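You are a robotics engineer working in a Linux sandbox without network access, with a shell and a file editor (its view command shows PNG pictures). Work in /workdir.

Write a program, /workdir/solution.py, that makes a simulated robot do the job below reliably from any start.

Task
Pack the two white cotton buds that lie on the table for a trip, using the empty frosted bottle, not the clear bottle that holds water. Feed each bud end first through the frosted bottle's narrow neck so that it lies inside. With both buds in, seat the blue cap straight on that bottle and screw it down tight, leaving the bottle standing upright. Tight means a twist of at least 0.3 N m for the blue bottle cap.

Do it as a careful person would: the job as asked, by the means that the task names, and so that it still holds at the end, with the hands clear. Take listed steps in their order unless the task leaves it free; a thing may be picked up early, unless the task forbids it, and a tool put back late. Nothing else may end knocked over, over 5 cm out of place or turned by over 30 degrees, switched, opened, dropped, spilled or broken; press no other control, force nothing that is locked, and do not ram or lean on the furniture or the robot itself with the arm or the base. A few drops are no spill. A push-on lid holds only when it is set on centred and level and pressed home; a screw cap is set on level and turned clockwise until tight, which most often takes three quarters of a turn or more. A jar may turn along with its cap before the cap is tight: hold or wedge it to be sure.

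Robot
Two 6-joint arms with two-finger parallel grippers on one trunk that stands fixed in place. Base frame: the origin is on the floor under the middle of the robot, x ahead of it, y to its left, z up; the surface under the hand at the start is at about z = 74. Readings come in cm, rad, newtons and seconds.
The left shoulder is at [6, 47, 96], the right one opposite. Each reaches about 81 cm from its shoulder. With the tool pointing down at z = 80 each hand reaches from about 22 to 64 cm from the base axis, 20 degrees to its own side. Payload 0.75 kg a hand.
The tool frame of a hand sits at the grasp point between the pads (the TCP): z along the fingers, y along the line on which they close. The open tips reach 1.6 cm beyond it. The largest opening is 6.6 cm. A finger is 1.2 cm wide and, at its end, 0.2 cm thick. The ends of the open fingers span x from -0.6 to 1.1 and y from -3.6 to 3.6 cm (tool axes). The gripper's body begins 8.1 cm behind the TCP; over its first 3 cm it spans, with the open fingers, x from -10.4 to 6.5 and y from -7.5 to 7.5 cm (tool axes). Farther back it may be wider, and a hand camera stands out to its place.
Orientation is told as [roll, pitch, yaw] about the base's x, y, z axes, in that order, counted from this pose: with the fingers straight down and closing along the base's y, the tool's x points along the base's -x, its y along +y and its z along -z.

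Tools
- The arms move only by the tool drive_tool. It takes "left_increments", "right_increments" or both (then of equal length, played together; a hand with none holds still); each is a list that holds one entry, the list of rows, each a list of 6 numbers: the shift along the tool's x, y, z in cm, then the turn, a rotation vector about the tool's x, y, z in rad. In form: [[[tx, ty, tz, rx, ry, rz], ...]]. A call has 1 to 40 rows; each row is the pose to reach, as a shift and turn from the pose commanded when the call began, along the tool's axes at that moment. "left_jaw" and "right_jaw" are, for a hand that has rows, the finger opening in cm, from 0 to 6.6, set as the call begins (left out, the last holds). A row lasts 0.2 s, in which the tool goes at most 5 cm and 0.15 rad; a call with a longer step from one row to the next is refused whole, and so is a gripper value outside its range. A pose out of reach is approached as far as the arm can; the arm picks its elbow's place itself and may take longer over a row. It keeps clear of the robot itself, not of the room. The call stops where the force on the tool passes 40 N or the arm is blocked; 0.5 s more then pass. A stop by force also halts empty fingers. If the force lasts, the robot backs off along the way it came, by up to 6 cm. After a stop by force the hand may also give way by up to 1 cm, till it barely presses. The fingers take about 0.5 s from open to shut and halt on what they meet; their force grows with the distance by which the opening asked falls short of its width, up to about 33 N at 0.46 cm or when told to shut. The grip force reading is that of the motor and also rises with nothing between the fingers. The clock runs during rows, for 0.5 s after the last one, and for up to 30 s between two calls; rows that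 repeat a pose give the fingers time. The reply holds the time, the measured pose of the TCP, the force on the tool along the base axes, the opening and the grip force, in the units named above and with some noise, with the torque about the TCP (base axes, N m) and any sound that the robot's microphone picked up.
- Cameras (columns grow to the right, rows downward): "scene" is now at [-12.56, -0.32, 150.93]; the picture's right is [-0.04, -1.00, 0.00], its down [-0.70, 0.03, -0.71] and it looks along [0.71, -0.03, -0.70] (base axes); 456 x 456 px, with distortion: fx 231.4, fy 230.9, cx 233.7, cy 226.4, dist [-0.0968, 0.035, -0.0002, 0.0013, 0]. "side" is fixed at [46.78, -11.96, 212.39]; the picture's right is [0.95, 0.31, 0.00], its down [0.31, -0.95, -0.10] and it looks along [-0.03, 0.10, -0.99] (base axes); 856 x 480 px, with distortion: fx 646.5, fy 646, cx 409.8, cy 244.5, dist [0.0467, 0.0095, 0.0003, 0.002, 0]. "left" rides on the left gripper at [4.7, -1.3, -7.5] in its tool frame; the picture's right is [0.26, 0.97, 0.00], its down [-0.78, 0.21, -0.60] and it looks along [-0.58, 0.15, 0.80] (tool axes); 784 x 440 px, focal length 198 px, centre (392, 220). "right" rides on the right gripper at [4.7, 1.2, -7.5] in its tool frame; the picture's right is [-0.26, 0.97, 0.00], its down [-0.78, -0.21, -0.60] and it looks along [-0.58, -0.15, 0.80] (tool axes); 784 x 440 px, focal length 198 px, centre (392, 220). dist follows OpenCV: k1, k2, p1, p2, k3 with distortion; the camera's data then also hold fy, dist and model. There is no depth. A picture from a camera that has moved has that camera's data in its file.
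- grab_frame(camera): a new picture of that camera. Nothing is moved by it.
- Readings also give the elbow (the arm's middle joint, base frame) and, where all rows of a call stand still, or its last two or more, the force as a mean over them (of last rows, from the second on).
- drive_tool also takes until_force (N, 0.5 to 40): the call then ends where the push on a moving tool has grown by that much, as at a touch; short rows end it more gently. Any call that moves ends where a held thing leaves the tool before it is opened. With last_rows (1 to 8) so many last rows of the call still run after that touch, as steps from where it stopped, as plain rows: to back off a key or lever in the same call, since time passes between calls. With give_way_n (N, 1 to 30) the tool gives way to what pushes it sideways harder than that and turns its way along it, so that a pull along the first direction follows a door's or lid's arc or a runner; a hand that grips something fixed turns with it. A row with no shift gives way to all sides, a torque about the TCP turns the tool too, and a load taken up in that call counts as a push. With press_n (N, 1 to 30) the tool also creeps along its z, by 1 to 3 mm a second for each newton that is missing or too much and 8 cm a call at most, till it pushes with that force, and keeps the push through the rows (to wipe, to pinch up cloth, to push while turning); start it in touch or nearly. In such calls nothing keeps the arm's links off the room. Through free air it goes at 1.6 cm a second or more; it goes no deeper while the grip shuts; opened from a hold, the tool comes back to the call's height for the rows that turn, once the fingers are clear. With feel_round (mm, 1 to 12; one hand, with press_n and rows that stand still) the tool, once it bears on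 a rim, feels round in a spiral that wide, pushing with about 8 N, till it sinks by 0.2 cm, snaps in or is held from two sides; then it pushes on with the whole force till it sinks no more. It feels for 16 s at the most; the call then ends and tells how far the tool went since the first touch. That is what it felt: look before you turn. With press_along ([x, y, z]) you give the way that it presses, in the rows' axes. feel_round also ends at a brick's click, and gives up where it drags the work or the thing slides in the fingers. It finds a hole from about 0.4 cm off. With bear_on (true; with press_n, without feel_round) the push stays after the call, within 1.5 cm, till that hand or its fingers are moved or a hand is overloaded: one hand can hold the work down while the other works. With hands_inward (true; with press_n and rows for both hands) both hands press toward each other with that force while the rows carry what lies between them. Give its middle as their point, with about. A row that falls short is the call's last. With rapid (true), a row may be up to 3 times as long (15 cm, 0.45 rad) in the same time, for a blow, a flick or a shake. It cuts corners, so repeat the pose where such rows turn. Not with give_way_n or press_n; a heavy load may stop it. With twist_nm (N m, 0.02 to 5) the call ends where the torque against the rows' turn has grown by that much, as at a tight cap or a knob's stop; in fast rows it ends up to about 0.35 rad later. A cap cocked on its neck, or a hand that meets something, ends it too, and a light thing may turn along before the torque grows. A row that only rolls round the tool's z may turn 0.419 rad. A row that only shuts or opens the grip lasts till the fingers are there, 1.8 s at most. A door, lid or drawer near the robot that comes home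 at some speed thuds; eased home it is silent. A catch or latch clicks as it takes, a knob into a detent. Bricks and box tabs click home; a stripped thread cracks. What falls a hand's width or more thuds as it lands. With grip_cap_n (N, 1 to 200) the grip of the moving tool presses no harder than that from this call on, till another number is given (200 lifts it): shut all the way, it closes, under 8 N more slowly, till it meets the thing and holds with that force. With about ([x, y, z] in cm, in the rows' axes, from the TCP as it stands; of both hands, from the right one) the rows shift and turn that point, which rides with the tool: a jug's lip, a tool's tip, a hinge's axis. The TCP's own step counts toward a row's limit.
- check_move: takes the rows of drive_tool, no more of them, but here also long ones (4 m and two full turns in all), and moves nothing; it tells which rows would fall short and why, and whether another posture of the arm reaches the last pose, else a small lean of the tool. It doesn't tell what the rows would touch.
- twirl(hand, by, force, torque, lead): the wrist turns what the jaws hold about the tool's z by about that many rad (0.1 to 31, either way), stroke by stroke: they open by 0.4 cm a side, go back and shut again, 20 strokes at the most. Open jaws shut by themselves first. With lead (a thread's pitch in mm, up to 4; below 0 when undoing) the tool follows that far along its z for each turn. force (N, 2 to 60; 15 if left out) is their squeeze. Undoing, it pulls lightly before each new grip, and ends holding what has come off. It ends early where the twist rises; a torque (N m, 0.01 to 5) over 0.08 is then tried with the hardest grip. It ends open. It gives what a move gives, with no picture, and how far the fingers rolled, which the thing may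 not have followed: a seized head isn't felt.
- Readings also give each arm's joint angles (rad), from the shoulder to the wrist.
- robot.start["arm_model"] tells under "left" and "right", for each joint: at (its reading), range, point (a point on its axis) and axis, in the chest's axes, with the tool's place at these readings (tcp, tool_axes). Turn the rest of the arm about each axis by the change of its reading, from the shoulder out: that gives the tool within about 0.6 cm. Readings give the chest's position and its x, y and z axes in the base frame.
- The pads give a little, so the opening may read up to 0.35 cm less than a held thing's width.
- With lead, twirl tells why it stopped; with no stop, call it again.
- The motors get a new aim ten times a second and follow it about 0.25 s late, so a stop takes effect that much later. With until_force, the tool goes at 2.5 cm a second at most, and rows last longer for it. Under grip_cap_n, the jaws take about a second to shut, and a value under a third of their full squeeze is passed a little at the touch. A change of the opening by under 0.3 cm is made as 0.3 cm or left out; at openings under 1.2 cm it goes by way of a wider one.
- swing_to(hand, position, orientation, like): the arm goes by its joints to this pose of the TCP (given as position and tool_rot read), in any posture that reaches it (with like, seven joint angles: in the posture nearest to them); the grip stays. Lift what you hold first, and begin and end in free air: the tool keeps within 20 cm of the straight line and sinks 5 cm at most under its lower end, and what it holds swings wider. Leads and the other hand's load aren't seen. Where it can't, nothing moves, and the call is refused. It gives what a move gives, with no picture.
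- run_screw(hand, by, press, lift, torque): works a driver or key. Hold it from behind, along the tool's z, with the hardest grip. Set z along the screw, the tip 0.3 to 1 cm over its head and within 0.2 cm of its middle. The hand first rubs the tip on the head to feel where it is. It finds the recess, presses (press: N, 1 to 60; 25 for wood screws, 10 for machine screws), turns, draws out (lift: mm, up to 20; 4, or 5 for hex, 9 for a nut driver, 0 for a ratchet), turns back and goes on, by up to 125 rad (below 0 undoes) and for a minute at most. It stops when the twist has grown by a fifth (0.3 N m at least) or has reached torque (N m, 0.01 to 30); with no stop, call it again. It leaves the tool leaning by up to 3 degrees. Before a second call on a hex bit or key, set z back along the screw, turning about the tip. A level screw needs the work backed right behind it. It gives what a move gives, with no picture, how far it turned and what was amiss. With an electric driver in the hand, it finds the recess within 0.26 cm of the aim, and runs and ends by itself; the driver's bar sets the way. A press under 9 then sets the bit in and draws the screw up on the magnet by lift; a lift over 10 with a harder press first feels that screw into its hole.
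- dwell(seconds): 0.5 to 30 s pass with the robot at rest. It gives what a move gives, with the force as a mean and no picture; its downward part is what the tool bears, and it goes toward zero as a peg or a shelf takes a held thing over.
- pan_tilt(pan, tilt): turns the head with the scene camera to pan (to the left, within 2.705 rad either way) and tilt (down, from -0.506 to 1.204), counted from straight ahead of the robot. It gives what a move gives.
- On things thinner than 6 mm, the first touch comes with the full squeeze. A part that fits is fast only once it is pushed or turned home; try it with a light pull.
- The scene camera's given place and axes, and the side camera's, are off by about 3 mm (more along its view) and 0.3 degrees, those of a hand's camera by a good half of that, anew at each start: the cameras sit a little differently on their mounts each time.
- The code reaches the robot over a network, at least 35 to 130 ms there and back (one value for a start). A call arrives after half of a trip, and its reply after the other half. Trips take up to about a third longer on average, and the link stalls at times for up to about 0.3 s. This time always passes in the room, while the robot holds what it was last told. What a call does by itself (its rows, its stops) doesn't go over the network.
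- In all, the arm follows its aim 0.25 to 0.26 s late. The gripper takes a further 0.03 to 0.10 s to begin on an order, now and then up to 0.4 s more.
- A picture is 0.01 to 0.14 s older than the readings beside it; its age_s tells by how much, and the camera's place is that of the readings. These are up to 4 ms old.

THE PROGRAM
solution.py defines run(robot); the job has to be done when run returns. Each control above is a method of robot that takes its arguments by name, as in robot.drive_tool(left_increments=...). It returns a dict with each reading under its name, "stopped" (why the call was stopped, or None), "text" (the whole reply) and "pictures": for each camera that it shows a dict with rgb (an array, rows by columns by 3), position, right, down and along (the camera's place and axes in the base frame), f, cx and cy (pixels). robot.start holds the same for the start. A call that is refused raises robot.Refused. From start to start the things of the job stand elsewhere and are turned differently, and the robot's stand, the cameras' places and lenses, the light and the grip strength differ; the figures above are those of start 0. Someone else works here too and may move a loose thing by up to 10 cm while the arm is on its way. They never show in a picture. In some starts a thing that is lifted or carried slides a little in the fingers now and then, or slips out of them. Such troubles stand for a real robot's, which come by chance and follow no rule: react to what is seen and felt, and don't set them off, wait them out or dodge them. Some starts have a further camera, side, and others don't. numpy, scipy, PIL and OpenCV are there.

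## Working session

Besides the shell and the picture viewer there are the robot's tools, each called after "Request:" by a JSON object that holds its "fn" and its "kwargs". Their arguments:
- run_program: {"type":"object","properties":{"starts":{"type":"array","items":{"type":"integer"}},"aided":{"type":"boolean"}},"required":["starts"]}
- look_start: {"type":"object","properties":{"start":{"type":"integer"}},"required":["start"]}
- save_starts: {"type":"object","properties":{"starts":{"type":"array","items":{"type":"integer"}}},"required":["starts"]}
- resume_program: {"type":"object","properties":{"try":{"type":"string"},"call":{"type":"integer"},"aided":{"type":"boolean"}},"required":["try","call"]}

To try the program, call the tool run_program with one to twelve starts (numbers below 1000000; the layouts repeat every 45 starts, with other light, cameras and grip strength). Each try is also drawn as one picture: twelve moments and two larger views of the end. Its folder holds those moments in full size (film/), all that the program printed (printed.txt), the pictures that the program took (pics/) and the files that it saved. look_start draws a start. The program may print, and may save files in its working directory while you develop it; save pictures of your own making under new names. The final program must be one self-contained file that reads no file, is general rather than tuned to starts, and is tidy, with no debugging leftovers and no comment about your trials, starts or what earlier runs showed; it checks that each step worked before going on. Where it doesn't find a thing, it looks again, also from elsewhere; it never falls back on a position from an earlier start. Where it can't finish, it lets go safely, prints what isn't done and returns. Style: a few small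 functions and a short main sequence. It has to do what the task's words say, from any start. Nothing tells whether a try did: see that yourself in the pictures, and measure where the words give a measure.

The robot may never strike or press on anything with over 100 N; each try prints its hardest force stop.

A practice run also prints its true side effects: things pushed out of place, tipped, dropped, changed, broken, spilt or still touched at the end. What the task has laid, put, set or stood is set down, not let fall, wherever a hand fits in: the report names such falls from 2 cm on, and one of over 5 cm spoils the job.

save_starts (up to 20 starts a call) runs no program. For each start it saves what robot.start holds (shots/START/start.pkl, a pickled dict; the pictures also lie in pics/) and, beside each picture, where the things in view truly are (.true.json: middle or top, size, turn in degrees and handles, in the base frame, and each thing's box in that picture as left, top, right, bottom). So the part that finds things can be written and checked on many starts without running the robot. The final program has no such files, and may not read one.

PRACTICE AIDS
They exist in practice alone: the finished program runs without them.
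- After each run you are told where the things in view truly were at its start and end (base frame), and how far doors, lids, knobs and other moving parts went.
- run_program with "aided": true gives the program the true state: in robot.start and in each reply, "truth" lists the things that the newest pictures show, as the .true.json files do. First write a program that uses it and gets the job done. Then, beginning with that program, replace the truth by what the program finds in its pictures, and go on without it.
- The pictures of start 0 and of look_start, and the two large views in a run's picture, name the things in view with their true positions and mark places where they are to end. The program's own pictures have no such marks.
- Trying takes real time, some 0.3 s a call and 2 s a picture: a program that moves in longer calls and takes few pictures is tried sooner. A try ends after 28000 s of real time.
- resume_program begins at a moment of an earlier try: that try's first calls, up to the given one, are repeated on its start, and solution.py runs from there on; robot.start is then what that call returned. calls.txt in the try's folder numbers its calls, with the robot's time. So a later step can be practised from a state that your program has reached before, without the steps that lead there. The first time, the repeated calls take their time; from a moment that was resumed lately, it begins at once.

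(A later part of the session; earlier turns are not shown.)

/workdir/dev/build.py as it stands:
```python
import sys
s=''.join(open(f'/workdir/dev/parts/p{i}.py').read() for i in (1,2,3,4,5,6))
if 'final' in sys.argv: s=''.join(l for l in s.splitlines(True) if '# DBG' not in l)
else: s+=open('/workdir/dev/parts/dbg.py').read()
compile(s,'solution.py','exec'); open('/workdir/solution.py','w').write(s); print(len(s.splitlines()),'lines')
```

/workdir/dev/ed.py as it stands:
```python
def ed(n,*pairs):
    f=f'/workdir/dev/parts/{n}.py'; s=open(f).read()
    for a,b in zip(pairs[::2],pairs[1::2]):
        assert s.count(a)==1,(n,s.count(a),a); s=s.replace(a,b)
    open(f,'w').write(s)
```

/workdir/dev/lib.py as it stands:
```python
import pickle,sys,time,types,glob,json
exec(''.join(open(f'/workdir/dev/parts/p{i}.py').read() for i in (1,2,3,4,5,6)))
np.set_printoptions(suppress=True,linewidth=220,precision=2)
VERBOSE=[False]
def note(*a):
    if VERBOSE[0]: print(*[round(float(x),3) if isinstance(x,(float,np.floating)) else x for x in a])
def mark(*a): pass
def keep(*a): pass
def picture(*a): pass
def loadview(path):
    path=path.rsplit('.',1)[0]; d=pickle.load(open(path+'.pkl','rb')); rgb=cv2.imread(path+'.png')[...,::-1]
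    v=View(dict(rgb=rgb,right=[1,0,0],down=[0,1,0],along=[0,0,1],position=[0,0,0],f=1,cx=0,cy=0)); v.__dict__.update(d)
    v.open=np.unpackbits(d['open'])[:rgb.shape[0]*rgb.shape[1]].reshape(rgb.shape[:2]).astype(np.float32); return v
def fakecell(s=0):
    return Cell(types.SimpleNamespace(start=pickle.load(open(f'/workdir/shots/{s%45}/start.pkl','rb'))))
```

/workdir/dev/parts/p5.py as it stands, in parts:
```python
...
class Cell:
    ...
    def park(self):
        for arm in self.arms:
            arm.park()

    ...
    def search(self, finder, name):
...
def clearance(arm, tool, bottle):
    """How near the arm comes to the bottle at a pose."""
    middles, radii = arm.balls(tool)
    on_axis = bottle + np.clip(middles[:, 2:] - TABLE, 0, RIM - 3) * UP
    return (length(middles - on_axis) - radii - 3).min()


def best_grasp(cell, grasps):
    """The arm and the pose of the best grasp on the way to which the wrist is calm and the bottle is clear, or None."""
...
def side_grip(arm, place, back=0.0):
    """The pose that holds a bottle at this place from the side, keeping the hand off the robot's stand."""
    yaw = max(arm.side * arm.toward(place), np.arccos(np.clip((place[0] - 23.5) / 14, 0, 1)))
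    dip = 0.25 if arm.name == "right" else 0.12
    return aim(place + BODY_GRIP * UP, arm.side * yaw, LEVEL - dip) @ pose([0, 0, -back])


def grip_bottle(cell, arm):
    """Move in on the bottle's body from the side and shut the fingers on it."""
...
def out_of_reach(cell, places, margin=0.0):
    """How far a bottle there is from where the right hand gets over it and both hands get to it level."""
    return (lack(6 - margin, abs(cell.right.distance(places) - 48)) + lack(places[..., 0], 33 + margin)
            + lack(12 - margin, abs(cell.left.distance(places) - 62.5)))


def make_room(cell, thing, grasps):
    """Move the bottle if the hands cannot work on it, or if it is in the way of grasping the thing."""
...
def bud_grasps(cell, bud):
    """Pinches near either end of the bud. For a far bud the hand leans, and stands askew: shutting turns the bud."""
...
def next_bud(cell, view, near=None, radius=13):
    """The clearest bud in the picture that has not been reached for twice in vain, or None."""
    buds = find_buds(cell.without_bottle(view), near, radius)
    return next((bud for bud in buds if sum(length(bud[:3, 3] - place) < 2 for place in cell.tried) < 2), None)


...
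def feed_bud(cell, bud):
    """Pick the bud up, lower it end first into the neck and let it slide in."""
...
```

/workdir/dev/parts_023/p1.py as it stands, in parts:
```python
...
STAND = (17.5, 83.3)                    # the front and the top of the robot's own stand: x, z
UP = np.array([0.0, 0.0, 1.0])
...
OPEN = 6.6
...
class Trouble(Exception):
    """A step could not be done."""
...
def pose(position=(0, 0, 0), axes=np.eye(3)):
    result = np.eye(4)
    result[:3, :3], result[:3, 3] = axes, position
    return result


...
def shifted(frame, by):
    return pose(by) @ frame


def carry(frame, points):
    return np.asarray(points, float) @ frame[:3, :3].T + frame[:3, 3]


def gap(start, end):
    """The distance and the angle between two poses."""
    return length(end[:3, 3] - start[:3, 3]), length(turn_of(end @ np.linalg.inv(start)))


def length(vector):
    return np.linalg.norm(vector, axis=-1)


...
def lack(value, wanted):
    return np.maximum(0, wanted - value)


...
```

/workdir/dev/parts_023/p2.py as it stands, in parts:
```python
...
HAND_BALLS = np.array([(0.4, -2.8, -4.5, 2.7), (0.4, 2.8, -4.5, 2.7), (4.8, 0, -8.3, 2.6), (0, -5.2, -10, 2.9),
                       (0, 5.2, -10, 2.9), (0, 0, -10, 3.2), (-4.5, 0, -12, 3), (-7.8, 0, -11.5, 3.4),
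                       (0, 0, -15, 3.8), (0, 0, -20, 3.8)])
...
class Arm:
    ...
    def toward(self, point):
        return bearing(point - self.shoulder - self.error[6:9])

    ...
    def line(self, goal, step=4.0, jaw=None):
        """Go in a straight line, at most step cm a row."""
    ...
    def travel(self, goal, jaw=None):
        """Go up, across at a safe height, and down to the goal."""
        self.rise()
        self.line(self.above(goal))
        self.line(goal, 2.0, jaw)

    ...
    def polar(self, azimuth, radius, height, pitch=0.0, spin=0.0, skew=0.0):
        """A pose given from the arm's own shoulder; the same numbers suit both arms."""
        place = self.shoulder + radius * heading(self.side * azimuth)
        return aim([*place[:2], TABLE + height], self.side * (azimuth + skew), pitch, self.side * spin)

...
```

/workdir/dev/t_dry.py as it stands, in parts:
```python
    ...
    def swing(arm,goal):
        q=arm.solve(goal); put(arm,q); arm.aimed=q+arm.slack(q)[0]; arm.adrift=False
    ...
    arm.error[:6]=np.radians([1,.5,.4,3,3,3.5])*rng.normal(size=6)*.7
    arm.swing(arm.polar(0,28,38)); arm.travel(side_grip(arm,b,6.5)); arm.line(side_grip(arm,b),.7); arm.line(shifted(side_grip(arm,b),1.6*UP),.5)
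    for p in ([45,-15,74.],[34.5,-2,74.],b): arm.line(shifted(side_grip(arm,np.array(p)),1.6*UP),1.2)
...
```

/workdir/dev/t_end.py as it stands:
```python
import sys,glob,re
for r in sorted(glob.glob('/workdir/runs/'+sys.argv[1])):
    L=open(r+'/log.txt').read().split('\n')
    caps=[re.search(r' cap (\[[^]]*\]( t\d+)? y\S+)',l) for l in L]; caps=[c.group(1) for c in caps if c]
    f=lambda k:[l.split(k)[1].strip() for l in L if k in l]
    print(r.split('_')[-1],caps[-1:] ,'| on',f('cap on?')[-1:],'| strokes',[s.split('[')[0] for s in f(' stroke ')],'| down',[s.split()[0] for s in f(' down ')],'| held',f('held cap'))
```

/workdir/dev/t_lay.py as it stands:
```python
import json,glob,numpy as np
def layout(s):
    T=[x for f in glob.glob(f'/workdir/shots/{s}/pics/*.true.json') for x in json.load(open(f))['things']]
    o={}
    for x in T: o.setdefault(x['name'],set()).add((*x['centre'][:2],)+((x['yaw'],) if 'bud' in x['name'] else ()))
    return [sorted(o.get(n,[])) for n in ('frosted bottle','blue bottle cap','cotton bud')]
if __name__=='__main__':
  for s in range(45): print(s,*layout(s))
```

Request:
{"fn": "run_program", "kwargs": {"starts": [159,200,201,202,203,204,205,206,207,208,209,210], "aided": true}}

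```text
start 159: the program ran to its end; ended at 422 s after 243 calls; force stops 0; side effects: none; picture: runs/024_start159/film.png
truly, at the start (base frame, cm): cotton bud middle [29.2, -15.0, 74.2], turned -148.0 degrees; frosted bottle middle [43.8, -21.7, 82.1], turned 158.0 degrees; cotton bud middle [44.8, 8.1, 74.2], turned -71.0 degrees; blue bottle cap middle [35.0, -27.1, 74.8], turned 180.0 degrees; battery middle [50.5, -56.0, 74.5], turned 90.0 degrees; battery middle [53.0, -56.0, 74.5], turned -100.0 degrees; drying cloth middle [67.9, -42.2, 74.1], its own corners [[78.5, -26.4, 74.2], [52.9, -31.4, 74.5], [57.6, -57.2, 74.1], [83.2, -52.2, 74.3]], 100% lying open; used battery box middle [48.0, -65.5, 76.2], turned 180.0 degrees
truly, at the end (base frame, cm): cotton bud middle [44.3, -10.8, 77.1], turned -110.0 degrees; frosted bottle middle [44.3, -10.8, 82.1], turned -171.0 degrees; cotton bud middle [44.1, -10.3, 77.2], turned -156.0 degrees; battery middle [50.5, -56.0, 74.5], turned 90.0 degrees; battery middle [53.0, -56.0, 74.5], turned -100.0 degrees; used battery box middle [48.0, -65.5, 76.2], turned 180.0 degrees; blue bottle cap middle [44.3, -10.8, 89.9], turned 71.0 degrees
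truly, parts that move: wipe pack lid turns from 0 (shut) to 150 (open) degrees: -0 at the start, -0 to -0 on the way, -0 at the end
Both buds are in the bottle and the cap is tight.

start 200: the program ran to its end; ended at 554 s after 329 calls; force stops 0; side effects: none; picture: runs/024_start200/film.png
truly, at the start (base frame, cm): cotton bud middle [47.3, 7.5, 74.2], turned 172.0 degrees; frosted bottle middle [38.7, 5.5, 82.1], turned 6.0 degrees; cotton bud middle [35.3, 22.0, 74.2], turned -18.0 degrees; blue bottle cap middle [40.8, -13.0, 74.8], turned 180.0 degrees
truly, at the end (base frame, cm): cotton bud middle [33.9, -1.2, 77.1], turned -124.0 degrees; frosted bottle middle [33.8, -1.2, 82.1], turned 26.0 degrees; cotton bud middle [33.6, -0.1, 77.9], turned 98.0 degrees; battery middle [50.5, -51.0, 74.5], turned 90.0 degrees; used battery box middle [48.0, -60.5, 76.2], turned 180.0 degrees; battery middle [53.0, -51.0, 74.5], turned -100.0 degrees
truly, parts that move: wipe pack lid turns from 0 (shut) to 150 (open) degrees: -0 at the start, -0 to -0 on the way, -0 at the end
the fingers did not shut on the bud
the left arm fell short: stopped in row 8 (left hand): the held thing left the tool
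the fingers did not shut on the bud
Both buds are in the bottle and the cap is tight.

start 201: the program ran to its end; ended at 555 s after 328 calls; force stops 0; side effects: none; picture: runs/024_start201/film.png
truly, at the start (base frame, cm): cotton bud middle [53.7, 15.6, 74.2], turned -88.0 degrees; frosted bottle middle [46.5, 2.4, 82.1], turned 2.0 degrees; cotton bud middle [47.2, 28.6, 74.2], turned -152.0 degrees; blue bottle cap middle [40.0, 1.0, 74.8], turned 180.0 degrees
truly, at the end (base frame, cm): cotton bud middle [44.9, 1.0, 78.0], turned 36.0 degrees; frosted bottle middle [46.0, 2.2, 82.1], turned 19.0 degrees; cotton bud middle [44.7, 1.6, 77.9], turned 17.0 degrees; used battery box middle [53.0, -60.5, 76.2], turned 180.0 degrees; battery middle [55.5, -51.0, 74.5], turned 90.0 degrees; battery middle [58.0, -51.0, 74.5], turned -100.0 degrees
truly, parts that move: wipe pack lid turns from 0 (shut) to 150 (open) degrees: -0 at the start, -0 to -0 on the way, -0 at the end
the fingers did not shut on the bud
Both buds are in the bottle and the cap is tight.

start 202: the program ran to its end; ended at 440 s after 261 calls; force stops 0; side effects: none; picture: runs/024_start202/film.png
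truly, at the start (base frame, cm): cotton bud middle [48.1, 13.2, 74.2], turned -156.0 degrees; frosted bottle middle [56.2, -6.3, 82.1], turned 115.0 degrees; cotton bud middle [44.4, 20.3, 74.2], turned 130.0 degrees; blue bottle cap middle [46.8, -13.0, 74.8], turned 180.0 degrees
truly, at the end (base frame, cm): cotton bud middle [55.1, -7.9, 78.0], turned 47.0 degrees; frosted bottle middle [56.1, -6.7, 82.1], turned 137.0 degrees; cotton bud middle [56.4, -7.7, 77.8], turned 107.0 degrees; used battery box middle [48.0, -60.5, 76.2], turned 180.0 degrees; battery middle [50.5, -51.0, 74.5], turned 90.0 degrees; battery middle [53.0, -51.0, 74.5], turned -100.0 degrees
truly, parts that move: wipe pack lid turns from 0 (shut) to 150 (open) degrees: -0 at the start, -0 to -0 on the way, -0 at the end
Both buds are in the bottle and the cap is tight.

start 203: the program ran to its end; ended at 404 s after 239 calls; force stops 0; side effects: none; picture: runs/024_start203/film.png
truly, at the start (base frame, cm): cotton bud middle [33.0, -0.7, 74.2], turned 170.0 degrees; frosted bottle middle [50.8, -10.2, 82.1], turned 130.0 degrees; cotton bud middle [34.6, 22.2, 74.2], turned -114.0 degrees; blue bottle cap middle [35.0, -20.3, 74.8], turned 180.0 degrees
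truly, at the end (base frame, cm): cotton bud middle [44.8, -11.5, 78.0], turned -3.0 degrees; frosted bottle middle [46.2, -11.9, 82.1], turned 141.0 degrees; cotton bud middle [44.9, -12.5, 78.0], turned -167.0 degrees; used battery box middle [48.0, -60.5, 76.2], turned 180.0 degrees; battery middle [50.5, -51.0, 74.5], turned 90.0 degrees; battery middle [53.0, -51.0, 74.5], turned -100.0 degrees; blue bottle cap middle [46.2, -11.9, 89.9], turned 10.0 degrees; wipe pack lid middle [64.5, 41.5, 79.0], turned to -0.0 degrees (shut 0.0, open 150.0)
truly, parts that move: wipe pack lid turns from 0 (shut) to 150 (open) degrees: -0 at the start, -0 to -0 on the way, -0 at the end
Both buds are in the bottle and the cap is tight.

start 204: the program ran to its end; ended at 476 s after 272 calls; force stops 0; side effects: none; picture: runs/024_start204/film.png
truly, at the start (base frame, cm): cotton bud middle [29.2, -15.0, 74.2], turned -148.0 degrees; frosted bottle middle [43.8, -21.7, 82.1], turned 158.0 degrees; cotton bud middle [44.8, 8.1, 74.2], turned -71.0 degrees; blue bottle cap middle [35.0, -27.1, 74.8], turned 180.0 degrees; wipe pack lid middle [64.5, 36.5, 79.0], turned to -0.0 degrees (shut 0.0, open 150.0); wet wipe pack middle [64.5, 36.5, 76.6], turned 112.0 degrees
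truly, at the end (base frame, cm): cotton bud middle [45.1, -12.0, 77.2], turned 10.0 degrees; frosted bottle middle [45.0, -11.6, 82.1], turned -172.0 degrees; cotton bud middle [45.0, -11.6, 77.1], turned -173.0 degrees; battery middle [50.5, -56.0, 74.5], turned 90.0 degrees; battery middle [53.0, -56.0, 74.5], turned -100.0 degrees; used battery box middle [48.0, -65.5, 76.2], turned 180.0 degrees; blue bottle cap middle [45.0, -11.6, 89.9], turned 78.0 degrees
truly, parts that move: wipe pack lid turns from 0 (shut) to 150 (open) degrees: -0 at the start, -0 to -0 on the way, -0 at the end
the left arm fell short: stopped in row 17 (left hand): the held thing left the tool
Both buds are in the bottle and the cap is tight.

start 205: the program ran to its end; ended at 535 s after 306 calls; force stops 0; side effects: none; picture: runs/024_start205/film.png
truly, at the start (base frame, cm): cotton bud middle [61.1, 10.1, 74.2], turned 114.0 degrees; frosted bottle middle [61.0, -10.7, 82.1], turned 139.0 degrees; cotton bud middle [51.6, 21.8, 74.2], turned -72.0 degrees; blue bottle cap middle [53.5, -13.0, 74.8], turned 180.0 degrees
truly, at the end (base frame, cm): cotton bud middle [61.5, -10.8, 77.2], turned 61.0 degrees; frosted bottle middle [61.2, -10.6, 82.1], turned 136.0 degrees; cotton bud middle [61.1, -9.6, 77.8], turned 117.0 degrees; used battery box middle [48.0, -60.5, 76.2], turned 180.0 degrees; battery middle [50.5, -51.0, 74.5], turned 90.0 degrees; battery middle [53.0, -51.0, 74.5], turned -100.0 degrees
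truly, parts that move: wipe pack lid turns from 0 (shut) to 150 (open) degrees: -0 at the start, -0 to -0 on the way, -0 at the end
Both buds are in the bottle and the cap is tight.

start 206: the program ran to its end; ended at 464 s after 275 calls; force stops 0; side effects: none; picture: runs/024_start206/film.png
truly, at the start (base frame, cm): cotton bud middle [31.4, 24.1, 74.2], turned -159.0 degrees; frosted bottle middle [35.0, 10.2, 82.1], turned -22.0 degrees; cotton bud middle [41.6, 28.4, 74.2], turned 144.0 degrees; wipe pack lid middle [64.5, 41.5, 79.0], turned to -0.0 degrees (shut 0.0, open 150.0); wet wipe pack middle [64.5, 41.5, 76.6], turned 112.0 degrees
truly, at the end (base frame, cm): cotton bud middle [34.2, 9.0, 77.9], turned 10.0 degrees; frosted bottle middle [35.5, 9.4, 82.1], turned -15.0 degrees; cotton bud middle [34.7, 10.3, 77.9], turned -42.0 degrees; used battery box middle [48.0, -60.5, 76.2], turned -180.0 degrees; battery middle [50.5, -51.0, 74.5], turned 90.0 degrees; battery middle [53.0, -51.0, 74.5], turned -100.0 degrees; blue bottle cap middle [35.5, 9.4, 89.9], turned 54.0 degrees
truly, parts that move: wipe pack lid turns from 0 (shut) to 150 (open) degrees: -0 at the start, -0 to -0 on the way, -0 at the end
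Both buds are in the bottle and the cap is tight.

start 207: the program ran to its end; ended at 623 s after 374 calls; force stops 0; side effects: none; picture: runs/024_start207/film.png
truly, at the start (base frame, cm): cotton bud middle [42.9, 7.9, 74.2], turned 117.0 degrees; frosted bottle middle [26.0, -3.5, 82.1], turned -86.0 degrees; cotton bud middle [30.7, 20.6, 74.2], turned 51.0 degrees; blue bottle cap middle [29.9, -13.0, 74.8], turned 180.0 degrees
truly, at the end (base frame, cm): cotton bud middle [27.3, -3.4, 77.9], turned -3.0 degrees; frosted bottle middle [26.2, -3.3, 82.1], turned -65.0 degrees; cotton bud middle [26.2, -3.3, 77.1], turned -155.0 degrees; battery middle [50.5, -51.0, 74.5], turned 90.0 degrees; used battery box middle [48.0, -60.5, 76.2], turned 180.0 degrees; battery middle [53.0, -51.0, 74.5], turned -100.0 degrees
truly, parts that move: wipe pack lid turns from 0 (shut) to 150 (open) degrees: -0 at the start, -0 to -0 on the way, -0 at the end
the right arm fell short: out of reach
the right arm fell short: out of reach
the thing to pick is not where it was seen
the thing to pick is not where it was seen
a cotton bud was not found
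Both buds are in the bottle and the cap is tight.

start 208: the program ran to its end; ended at 349 s after 213 calls; force stops 0; side effects: none; picture: runs/024_start208/film.png
truly, at the start (base frame, cm): cotton bud middle [44.3, -6.0, 74.2], turned 89.0 degrees; frosted bottle middle [37.2, -10.9, 82.1], turned -138.0 degrees; cotton bud middle [27.0, 1.2, 74.2], turned -170.0 degrees; blue bottle cap middle [35.0, -30.4, 74.8], turned 180.0 degrees
truly, at the end (base frame, cm): cotton bud middle [35.6, -10.4, 77.8], turned -169.0 degrees; frosted bottle middle [36.7, -10.3, 82.1], turned -113.0 degrees; cotton bud middle [35.2, -9.5, 78.0], turned -13.0 degrees; battery middle [50.5, -51.0, 74.5], turned 90.0 degrees; used battery box middle [48.0, -60.5, 76.2], turned 180.0 degrees; battery middle [53.0, -51.0, 74.5], turned -100.0 degrees; blue bottle cap middle [36.7, -10.3, 89.9], turned 87.0 degrees
truly, parts that move: wipe pack lid turns from 0 (shut) to 150 (open) degrees: -0 at the start, -0 to -0 on the way, -0 at the end
Both buds are in the bottle and the cap is tight.

start 209: the program ran to its end; ended at 573 s after 342 calls; force stops 0; side effects: none; picture: runs/024_start209/film.png
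truly, at the start (base frame, cm): cotton bud middle [29.7, 6.1, 74.2], turned -33.0 degrees; frosted bottle middle [44.7, 1.6, 82.1], turned 112.0 degrees; cotton bud middle [44.7, 20.2, 74.2], turned 150.0 degrees; blue bottle cap middle [40.0, -7.8, 74.8], turned 180.0 degrees
truly, at the end (base frame, cm): cotton bud middle [44.2, -0.1, 78.0], turned -99.0 degrees; frosted bottle middle [44.6, 1.4, 82.1], turned 122.0 degrees; cotton bud middle [44.8, -0.1, 78.0], turned 75.0 degrees; used battery box middle [53.0, -60.5, 76.2], turned 180.0 degrees; battery middle [55.5, -51.0, 74.5], turned 90.0 degrees; battery middle [58.0, -51.0, 74.5], turned -100.0 degrees
truly, parts that move: wipe pack lid turns from 0 (shut) to 150 (open) degrees: -0 at the start, -0 to -0 on the way, -0 at the end
the fingers did not shut on the bud
Both buds are in the bottle and the cap is tight.

start 210: the program ran to its end; ended at 453 s after 267 calls; force stops 0; side effects: none; picture: runs/024_start210/film.png
truly, at the start (base frame, cm): cotton bud middle [32.5, 18.4, 74.2], turned 127.0 degrees; frosted bottle middle [50.9, 2.4, 82.1], turned -169.0 degrees; cotton bud middle [45.0, 35.7, 74.2], turned -14.0 degrees; blue bottle cap middle [35.0, -3.3, 74.8], turned -180.0 degrees
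truly, at the end (base frame, cm): cotton bud middle [50.9, 3.1, 77.2], turned -95.0 degrees; frosted bottle middle [50.7, 3.0, 82.1], turned -129.0 degrees; cotton bud middle [50.5, 2.8, 77.2], turned -47.0 degrees; battery middle [50.5, -56.0, 74.5], turned 90.0 degrees; battery middle [53.0, -56.0, 74.5], turned -100.0 degrees; used battery box middle [48.0, -65.5, 76.2], turned -180.0 degrees
truly, parts that move: wipe pack lid turns from 0 (shut) to 150 (open) degrees: -0 at the start, -0 to -0 on the way, -0 at the end
Both buds are in the bottle and the cap is tight.
```

```bash
cd /workdir/dev; python t_end.py '024*' | cut -c1-150; ./lg 024_start207 'TROUBLE|STEP|>>|line|place|view|bud\?' 190 | head -48; echo; ./lg 024_start204 'TROUBLE|>>|view|pinched|held' 170 | grep -B4 -A2 TROUBLE;  ./lg 024_start200 'TROUBLE|>>|view|pinched|held' 170 | grep -B4 -A2 "TROUBLE the left"
```

```text
start159 ['[44.3, -10.8, 89.9] y71.0'] | on ['0.492 15.037 0.881'] | strokes ['True 14.898 2.007 '] | down ['0.15', '0.3'] | held ['[-0.25  0.04  0.  
start200 ['[33.8, -1.2, 89.9] y140.0'] | on ['0.462 15.007 0.902'] | strokes ['True 14.985 2.166 '] | down ['0.15', '0.3', '0.45', '0.6'] | held ['[-0
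start201 ['[45.9, -13.7, 89.9] y46.0'] | on ['0.393 15.02 0.95'] | strokes ['True 14.913 2.115 '] | down ['0.15'] | held ['[0.06 0.07 0.  ] 0.585']
start202 ['[33.8, -2.1, 89.9] y82.0'] | on ['0.359 14.548 0.93'] | strokes ['True 15.027 1.972 '] | down ['0.15'] | held ['[-0.22  0.    0.  ] 0.623']
start203 ['[46.2, -11.9, 89.9] y10.0'] | on ['0.402 15.032 0.802'] | strokes ['True 14.987 2.154 '] | down ['0.15'] | held ['[-0.07 -0.    0.  ] 0.547
start204 ['[45.0, -11.6, 89.9] y78.0'] | on ['0.356 15.075 0.949'] | strokes ['True 14.883 2.021 '] | down ['0.15', '0.3'] | held ['[ 0.01  0.03 -0.  
start205 ['[38.3, -4.6, 89.9] y77.0'] | on ['0.405 15.007 0.949'] | strokes ['True 15.033 2.288 '] | down ['0.15', '0.3'] | held ['[-0.23 -0.11  0.  ]
start206 ['[35.5, 9.4, 89.9] y54.0'] | on ['0.405 15.086 0.974'] | strokes ['True 15.135 2.286 '] | down ['0.15', '0.3'] | held ['[0.01 0.02 0.  ] 0.6
start207 ['[45.7, -13.3, 89.9] y48.0'] | on ['0.431 15.034 0.924'] | strokes ['True 15.029 2.098 '] | down ['0.15'] | held ['[-0.13 -0.06  0.  ] 0.566
start208 ['[36.7, -10.3, 89.9] y87.0'] | on ['0.375 15.061 0.896'] | strokes ['True 15.022 1.911 '] | down ['0.15'] | held ['[-0.   -0.05 -0.  ] 0.582
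start209 ['[47.4, -13.9, 89.9] y27.0'] | on ['0.442 14.939 0.807'] | strokes ['True 14.907 2.044 '] | down ['0.15', '0.3', '0.45', '0.6'] | held ['[-0
start210 ['[46.5, -12.6, 89.9] y55.0'] | on ['0.406 14.97 0.975'] | strokes ['True 15.181 2.114 '] | down ['0.15'] | held ['[-0.01 -0.02  0.  ] 0.566'
 49.8 #42 STEP pack_bud
 49.8 #43 view 014_scene bud [42.9, 7.9] bud [30.7, 20.6] bottle [26.0, -3.5, 82.1] y-86.0
 49.8 #44 view 015_scene bud [42.9, 7.9] bud [30.7, 20.6] bottle [26.0, -3.5, 82.1] y-86.0
 49.8 #44 bud? [30.58 21.03 74.23] [0.64 0.77 0. ] 0.538 7.95
 49.8 #44 bud? [42.83 8.28 74.23] [-0.46 0.89 0. ] 0.223 7.9
 49.8 #45 view 016_scene bud [42.9, 7.9] bud [30.7, 20.6] bottle [26.0, -3.5, 82.1] y-86.0
 49.8 #45 bud? [30.58 21.03 74.23] [0.64 0.77 0. ] 0.53 7.95
 49.8 #45 bud? [42.84 8.26 74.23] [-0.46 0.89 0. ] 0.221 7.95
 49.8 #46 view 017_scene bud [42.9, 7.9] bud [30.7, 20.6] bottle [26.0, -3.5, 82.1] y-86.0
 64.3 #47 line right [ 22.11 -11.49 99.3 ] err [ 0.03 -0.04 -0.1 ] 0.001 q [ 1.16 -0.04 1.87 -0.02 1.02 0.04]
 65.3 #49 view 018_right cap [29.9, -13.0, 74.8] y180.0 bud [42.9, 7.9] bud [30.7, 20.6] bottle [26.0, -3.5, 82.1] y-86.0
 65.3 #49 place right [ 46. -13.5 74. ] 1.135 13.5 2.161
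 69.1 #50 line right [ 24.8 -9.21 103. ] err [ 0.12 -0.14 -0.09] 0.008 q [ 1.12 -0.22 2.47 -0. -0.46 0.03]
 72.1 #51 line right [24.8 -9.21 85.31] err [-0.15 -0.15 -0.14] 0.008 q [ 0.9 0.49 2.5 -0.55 -1.21 0.12]
 73.8 #52 line right [25.05 -7.77 84.94] err [-0.02 -0.15 -0.15] 0.011 q [ 0.92 0.51 2.45 -0.54 -1.19 0.13]
 75.2 #54 view 019_scene cap [29.9, -13.0, 74.8] y180.0 bud [42.9, 7.9] bud [30.7, 20.6] bottle [26.0, -3.5, 82.1] y-86.0
 76.5 #55 >> drive_tool None ["right hand out of reach, approached as far as the arm can: row 3 (row 3: the arm would meet the robot's body; short by 0.5 cm and 0.0 rad)"]
 76.5 #55 TROUBLE the right arm fell short: out of reach 
 76.5 #55 STEP let_go
 79.8 #57 line right [24.61 -9.3 84.99] err [-0.04 0.1 -0.6 ] 0.014 q [ 0.91 0.51 2.49 -0.53 -1.21 0.11]
 82.6 #58 line right [ 24.57 -9.2 103. ] err [ 0.14 0.2 -0.26] 0.012 q [ 1.12 -0.22 2.45 -0.04 -0.41 0.06]
 88.5 #60 line right [ 34.01 -46.99 112. ] err [ 0.07 -0.01 -0.12] 0.005 q [ 0. -0.26 1.66 -0.01 1.71 0.03]
 90.9 #62 STEP pack_bud
 90.9 #63 view 020_scene bud [42.9, 7.9] bud [30.7, 20.6] bottle [26.0, -3.5, 82.1] y-86.0
 90.9 #64 view 021_scene bud [42.9, 7.9] bud [30.7, 20.6] bottle [26.0, -3.5, 82.1] y-86.0
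 90.9 #64 bud? [30.58 21.03 74.23] [0.64 0.77 0. ] 0.535 7.95
 90.9 #64 bud? [42.83 8.28 74.23] [-0.46 0.89 0. ] 0.214 7.9
 90.9 #65 view 022_scene bud [42.9, 7.9] bud [30.7, 20.6] bottle [26.0, -3.5, 82.1] y-86.0
 90.9 #65 bud? [30.58 21.03 74.23] [0.64 0.77 0. ] 0.537 7.95
 90.9 #65 bud? [42.83 8.28 74.23] [-0.46 0.89 0. ] 0.226 7.85
 90.9 #66 view 023_scene bud [42.9, 7.9] bud [30.7, 20.6] bottle [26.0, -3.5, 82.1] y-86.0
 97.1 #67 line right [ 22.11 -11.49 99.3 ] err [0.02 0.03 0.06] 0.004 q [ 1.16 -0.04 1.87 -0.02 1.03 0.04]
 98.1 #69 view 024_right cap [29.9, -13.0, 74.8] y180.0 bud [42.9, 7.9] bud [30.7, 20.6] bottle [26.0, -3.5, 82.1] y-86.0
 98.1 #69 place right [ 46. -13.5 74. ] 1.135 13.5 2.148
 101.9 #70 line right [ 24.81 -9.19 103. ] err [ 0.15 -0.08 -0.14] 0.007 q [ 1.12 -0.22 2.47 -0. -0.46 0.02]
 104.9 #71 line right [24.81 -9.19 85.31] err [-0.06 -0.1 -0.09] 0.006 q [ 0.9 0.49 2.5 -0.55 -1.22 0.12]
 106.7 #72 line right [25.06 -7.76 84.94] err [-0.05 -0.17 -0.34] 0.009 q [ 0.92 0.52 2.45 -0.53 -1.2 0.13]
 109.4 #75 view 025_scene cap [29.9, -13.0, 74.8] y180.0 bud [42.9, 7.9] bud [30.7, 20.6] bottle [26.0, -3.5, 82.1] y-86.0
 111.3 #76 >> drive_tool None ["right hand out of reach, approached as far as the arm can: row 6 (row 6: the arm would meet the robot's body; short by 0.6 cm and 0.0 rad)"]
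 111.3 #76 TROUBLE the right arm fell short: out of reach 
 111.3 #76 STEP let_go
 115.0 #78 line right [24.76 -9.25 85.12] err [ 0.03 0.17 -0.43] 0.004 q [ 0.9 0.51 2.48 -0.55 -1.21 0.12]
 117.8 #79 line right [ 24.79 -9.08 103. ] err [ 0.04 0.02 -0.66] 0.008 q [ 1.12 -0.2 2.47 -0.03 -0.46 0.05]
 123.7 #81 line right [ 34.01 -46.99 112. ] err [-0.22 0.07 -0.01] 0.007 q [ 0. -0.27 1.66 -0.01 1.72 0.03]
 126.0 #83 STEP pack_bud
 126.0 #84 view 026_scene bud [42.9, 7.9] bud [30.7, 20.6] bottle [26.0, -3.5, 82.1] y-86.0
 126.0 #85 view 027_scene bud [42.9, 7.9] bud [30.7, 20.6] bottle [26.0, -3.5, 82.1] y-86.0
 126.0 #85 bud? [30.58 21.03 74.23] [0.64 0.77 0. ] 0.528 7.95

 219.6 #127 pinched [ 0.22 -0.16 0.18] 0.4 7.7
 222.9 #130 view 033_left cap [35.0, -27.1, 74.8] y180.0 bud [45.8, -13.5, 77.9] t86 bud [44.6, 8.4, 77.3] t32 bottle [45.0, -12.5, 82.1] y166.0
 222.9 #130 held? 1.049 [-0.01] [-0.06] 4.8 [ 5.4 -0.08 1.37] [ 1. -0.01 -0. ]
 230.6 #132 >> drive_tool stopped in row 17 (left hand): the held thing left the tool
 230.6 #132 TROUBLE the left arm fell short: stopped in row 17 (left hand): the held thing left the tool 
 236.4 #136 view 034_scene cap [35.0, -27.1, 74.8] y180.0 bud [45.8, -13.5, 77.9] t86 bud [43.6, 0.1] t60 bottle [45.0, -12.5, 82.1] y166.0
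 236.4 #137 view 035_scene cap [35.0, -27.1, 74.8] y180.0 bud [45.8, -13.5, 77.9] t86 bud [43.6, 0.1] t60 bottle [45.0, -12.5, 82.1] y166.0
 251.7 #154 pinched [ 0.09 -0.01 -0.2 ] 0.44 7.8
 255.1 #157 view 037_left cap [40.8, -13.0, 74.8] y180.0 bud [47.2, 7.5, 77.6] t1 bud [34.8, -1.4, 77.9] t101 bottle [34.4, -2.4, 82.1] y9.0
 255.1 #157 held? 1.04 [-0.01] [0.02] 5.3 [ 5.65 -0.01 1.37] [ 1. -0.01 -0. ]
 261.0 #159 >> drive_tool stopped in row 8 (left hand): the held thing left the tool
 261.0 #159 TROUBLE the left arm fell short: stopped in row 8 (left hand): the held thing left the tool 
 266.9 #163 view 038_scene bud [42.3, 9.5] t180 bud [34.8, -1.4, 77.9] t101 bottle [34.4, -2.4, 82.1] y9.0
 266.9 #164 view 039_scene bud [42.3, 9.5] t180 bud [34.8, -1.4, 77.9] t101 bottle [34.4, -2.4, 82.1] y9.0
```

```bash
cd /workdir/dev; cp -r parts parts_024; cat > /tmp/e.py <<'E'
from ed import ed
ed('p5','''def side_grip(arm, place, back=0.0):
    """The pose that holds a bottle at this place from the side, keeping the hand off the robot's stand."""
    yaw = max(arm.side * arm.toward(place), np.arccos(np.clip((place[0] - 23.5) / 14, 0, 1)))
    dip = 0.25 if arm.name == "right" else 0.12
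''','''def side_grip(arm, place, dip, back=0.0):
    """The pose that holds a bottle at this place from the side, keeping the hand off the robot's stand."""
    yaw = max(arm.side * arm.toward(place), np.arccos(np.clip((place[0] - 23.5) / 14, 0, 1)))
''','''def grip_bottle(cell, arm):
    """Move in on the bottle's body from the side and shut the fingers on it."""
    arm.travel(side_grip(arm, cell.bottle, 6.5), OPEN)
''','''def grip_bottle(cell, arm, dip):
    """Move in on the bottle's body from the side, with the fingers dipping below level, and shut them on it."""
    arm.travel(side_grip(arm, cell.bottle, dip, 6.5), OPEN)
''','''side_grip(arm, cell.bottle, back), 0.7''','''side_grip(arm, cell.bottle, dip, back), 0.7''',
'''    grip_bottle(cell, arm)
''','''    dip = 0.25 + 0.04 * lack(min(cell.bottle[0], places[best, 0]), 31)      # more near the robot's stand
    grip_bottle(cell, arm, dip)
''','''side_grip(arm, places[best]), (''','''side_grip(arm, places[best], dip), (''',
'''    grip_bottle(cell, left)
''','''    grip_bottle(cell, left, 0.12)
''',
'''    if not grasps:
        raise Trouble("the thing to pick is out of reach")
    if out_of_reach(cell, cell.bottle) or best_grasp(cell, grasps) is None:
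''','''    if grasps and (out_of_reach(cell, cell.bottle) or best_grasp(cell, grasps) is None):
''',
'''    make_room(cell, bud, bud_grasps(cell, bud))
''','''    make_room(cell, bud, bud_grasps(cell, bud))
    cell.tried.append(bud[:3, 3])
''',
'''    bud = cell.search(lambda view: next_bud(cell, view), "a cotton bud")
    cell.tried.append(bud[:3, 3])
    feed_bud(cell, bud)
''','''    feed_bud(cell, cell.search(lambda view: next_bud(cell, view), "a cotton bud"))
''','''        cell.tried.append(strays[0][:3, 3])
''','')
E
PYTHONPATH=.:$PYTHONPATH python /tmp/e.py; python - <<'E'
s=open('t_dry.py').read()
a=s.index("    arm.swing(arm.polar(0,28,38))")
s=s[:a]+'''    d=.25+.04*lack(b[0],31); sg=lambda p,k=0:side_grip(arm,np.array(p),d,k)
    arm.swing(arm.polar(0,28,38)); arm.travel(sg(b,6.5)); arm.line(sg(b),.7); arm.line(shifted(sg(b),1.6*UP),.5)
    for p in ([45,-15,74.],[34.5,-2,74.],b): arm.line(shifted(sg(p),1.6*UP),1.2)
    e=gap(arm.pose,shifted(sg(b),1.6*UP)); arm.line(arm.pose@pose([0,0,-6.5]),1); arm.park(); w=c.link.worst
    off=lambda g:(length((carry(g,HAND_BALLS[:,:3])[:,::2]-STAND).clip(0))-HAND_BALLS[:,3]).min()
    if w[0]>4.9 or w[1]>.135 or w[2]>.22 or w[3]>.05 or e[0]>.3 or b[0]<33: print(s,b[:2],arm.name,w,np.array(e),'stand %.1f old %.1f'%(min(off(sg(b,k)) for k in(0,6.5)),min(off(side_grip(arm,b,.25,k)) for k in(0,6.5))),'bottle %.1f'%clearance(arm,sg(b),b))
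'''
open('t_dry.py','w').write(s)
E
OMP_NUM_THREADS=1 python t_dry.py; python build.py
```

```text
0 [ 62.5 -16.5] right [2.86 0.11 0.14 0.  ] [1.23 0.02] stand 19.7 old 19.7 bottle -0.4
1 [49.  -9.7] right [2.81 0.11 0.14 0.  ] [1.01 0.02] stand 10.2 old 10.2 bottle -0.4
2 [54.3  4.9] right [2.95 0.11 0.1  0.  ] [1.45 0.02] stand 16.7 old 16.7 bottle -0.4
3 [55.9 -2.8] right [2.87 0.11 0.12 0.  ] [1.31 0.02] stand 16.6 old 16.6 bottle -0.4
4 [ 40.  -15.4] right [2.85 0.12 0.17 0.  ] [0.73 0.02] stand 4.1 old 4.1 bottle -0.4
5 [52.8  1.4] right [2.92 0.11 0.11 0.  ] [1.33 0.02] stand 15.0 old 15.0 bottle -0.4
6 [51.4  7.5] right [2.9  0.11 0.1  0.  ] [1.45 0.02] stand 15.0 old 15.0 bottle -0.4
7 [ 48.8 -16.6] right [2.73 0.11 0.16 0.  ] [0.32 0.01] stand 8.7 old 8.7 bottle -0.4
8 [30.9 -9.2] right [2.85 0.11 0.17 0.  ] [0.7  0.02] stand 1.7 old 1.6 bottle -0.4
9 [52.2  0.8] right [2.92 0.1  0.11 0.  ] [1.3  0.02] stand 14.4 old 14.4 bottle -0.4
10 [44.3 -0.5] right [2.85 0.11 0.12 0.  ] [1.11 0.02] stand 8.8 old 8.8 bottle -0.4
11 [48.6  2. ] right [2.87 0.09 0.11 0.  ] [1.25 0.02] stand 12.1 old 12.1 bottle -0.4
12 [39.8 -9.4] right [2.84 0.11 0.16 0.  ] [0.83 0.02] stand 4.8 old 4.8 bottle -0.4
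13 [50.5 -4.8] right [2.84 0.11 0.12 0.  ] [1.14 0.02] stand 12.2 old 12.2 bottle -0.4
14 [33.2  1. ] right [2.82 0.11 0.12 0.  ] [0.96 0.02] stand 2.7 old 2.7 bottle -0.4
15 [40.7  8.5] right [2.86 0.11 0.11 0.  ] [1.27 0.02] stand 8.0 old 8.0 bottle -0.4
16 [ 68.6 -17. ] right [2.87 0.1  0.13 0.  ] [1.4  0.02] stand 25.0 old 25.0 bottle -0.4
17 [ 44.6 -16.7] right [2.84 0.11 0.17 0.  ] [0.79 0.02] stand 6.0 old 6.0 bottle -0.4
18 [63.3 -6.6] right [3.02 0.12 0.12 0.  ] [1.42 0.02] stand 22.0 old 22.0 bottle -0.4
19 [37.3  4.7] right [2.88 0.11 0.12 0.  ] [1.12 0.02] stand 5.5 old 5.5 bottle -0.4
20 [38.7  5.5] right [2.85 0.1  0.11 0.  ] [1.16 0.02] stand 6.5 old 6.5 bottle -0.4
21 [46.5  2.4] right [2.85 0.11 0.11 0.  ] [1.22 0.02] stand 10.7 old 10.7 bottle -0.4
22 [56.2 -6.3] right [2.88 0.11 0.13 0.  ] [1.25 0.02] stand 16.2 old 16.2 bottle -0.4
23 [ 50.8 -10.2] right [2.83 0.11 0.14 0.  ] [1.05 0.02] stand 11.3 old 11.3 bottle -0.4
24 [ 43.8 -21.7] right [2.84 0.12 0.18 0.  ] [0.71 0.01] stand 4.7 old 4.7 bottle -0.4
25 [ 61.  -10.7] right [2.86 0.11 0.13 0.  ] [1.28 0.02] stand 19.3 old 19.3 bottle -0.4
26 [35.  10.2] right [2.85 0.1  0.1  0.  ] [1.23 0.02] stand 4.3 old 4.3 bottle -0.4
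27 [26.  -3.5] right [2.84 0.11 0.13 0.  ] [0.72 0.01] stand 2.2 old 0.4 bottle -0.6
28 [ 37.2 -10.9] right [2.86 0.12 0.16 0.  ] [0.76 0.02] stand 3.7 old 3.7 bottle -0.4
29 [44.7  1.6] right [2.89 0.1  0.12 0.  ] [1.16 0.02] stand 9.4 old 9.4 bottle -0.4
30 [50.9  2.4] right [2.93 0.1  0.11 0.  ] [1.31 0.02] stand 13.8 old 13.8 bottle -0.4
31 [48.1  8.2] right [2.87 0.1  0.1  0.  ] [1.39 0.02] stand 12.8 old 12.8 bottle -0.4
32 [43.7  2.5] right [2.85 0.1  0.11 0.  ] [1.16 0.02] stand 8.9 old 8.9 bottle -0.4
33 [40.8  7.2] right [2.85 0.1  0.11 0.  ] [1.23 0.02] stand 7.9 old 7.9 bottle -0.4
34 [51.8  8. ] right [2.9 0.1 0.1 0. ] [1.47 0.02] stand 15.4 old 15.4 bottle -0.4
35 [ 48.1 -13.3] right [2.8  0.12 0.15 0.  ] [0.93 0.02] stand 8.8 old 8.8 bottle -0.4
36 [51.4 10.3] right [3.14 0.11 0.1  0.  ] [1.52 0.02] stand 15.5 old 15.5 bottle -0.4
37 [47.7 -3.8] right [2.87 0.1  0.13 0.  ] [1.1  0.02] stand 10.4 old 10.4 bottle -0.4
38 [41.2 10.6] right [2.87 0.11 0.1  0.  ] [1.34 0.02] stand 8.6 old 8.6 bottle -0.4
39 [30.7 -4. ] right [2.68 0.1  0.15 0.  ] [0.79 0.02] stand 1.8 old 1.6 bottle -0.4
40 [30.  13.1] right [2.84 0.1  0.1  0.  ] [1.25 0.02] stand 2.4 old 1.9 bottle -0.5
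41 [49.2 -3. ] right [2.84 0.11 0.12 0.  ] [1.15 0.02] stand 11.6 old 11.6 bottle -0.4
42 [ 31.5 -13.9] right [2.62 0.12 0.19 0.  ] [0.63 0.01] stand 1.6 old 1.6 bottle -0.4
43 [ 38.  -14.6] right [2.86 0.12 0.18 0.  ] [0.71 0.02] stand 3.6 old 3.6 bottle -0.4
44 [41.8 -3.6] right [2.81 0.11 0.13 0.  ] [0.99 0.02] stand 6.8 old 6.8 bottle -0.4
1452 lines
```

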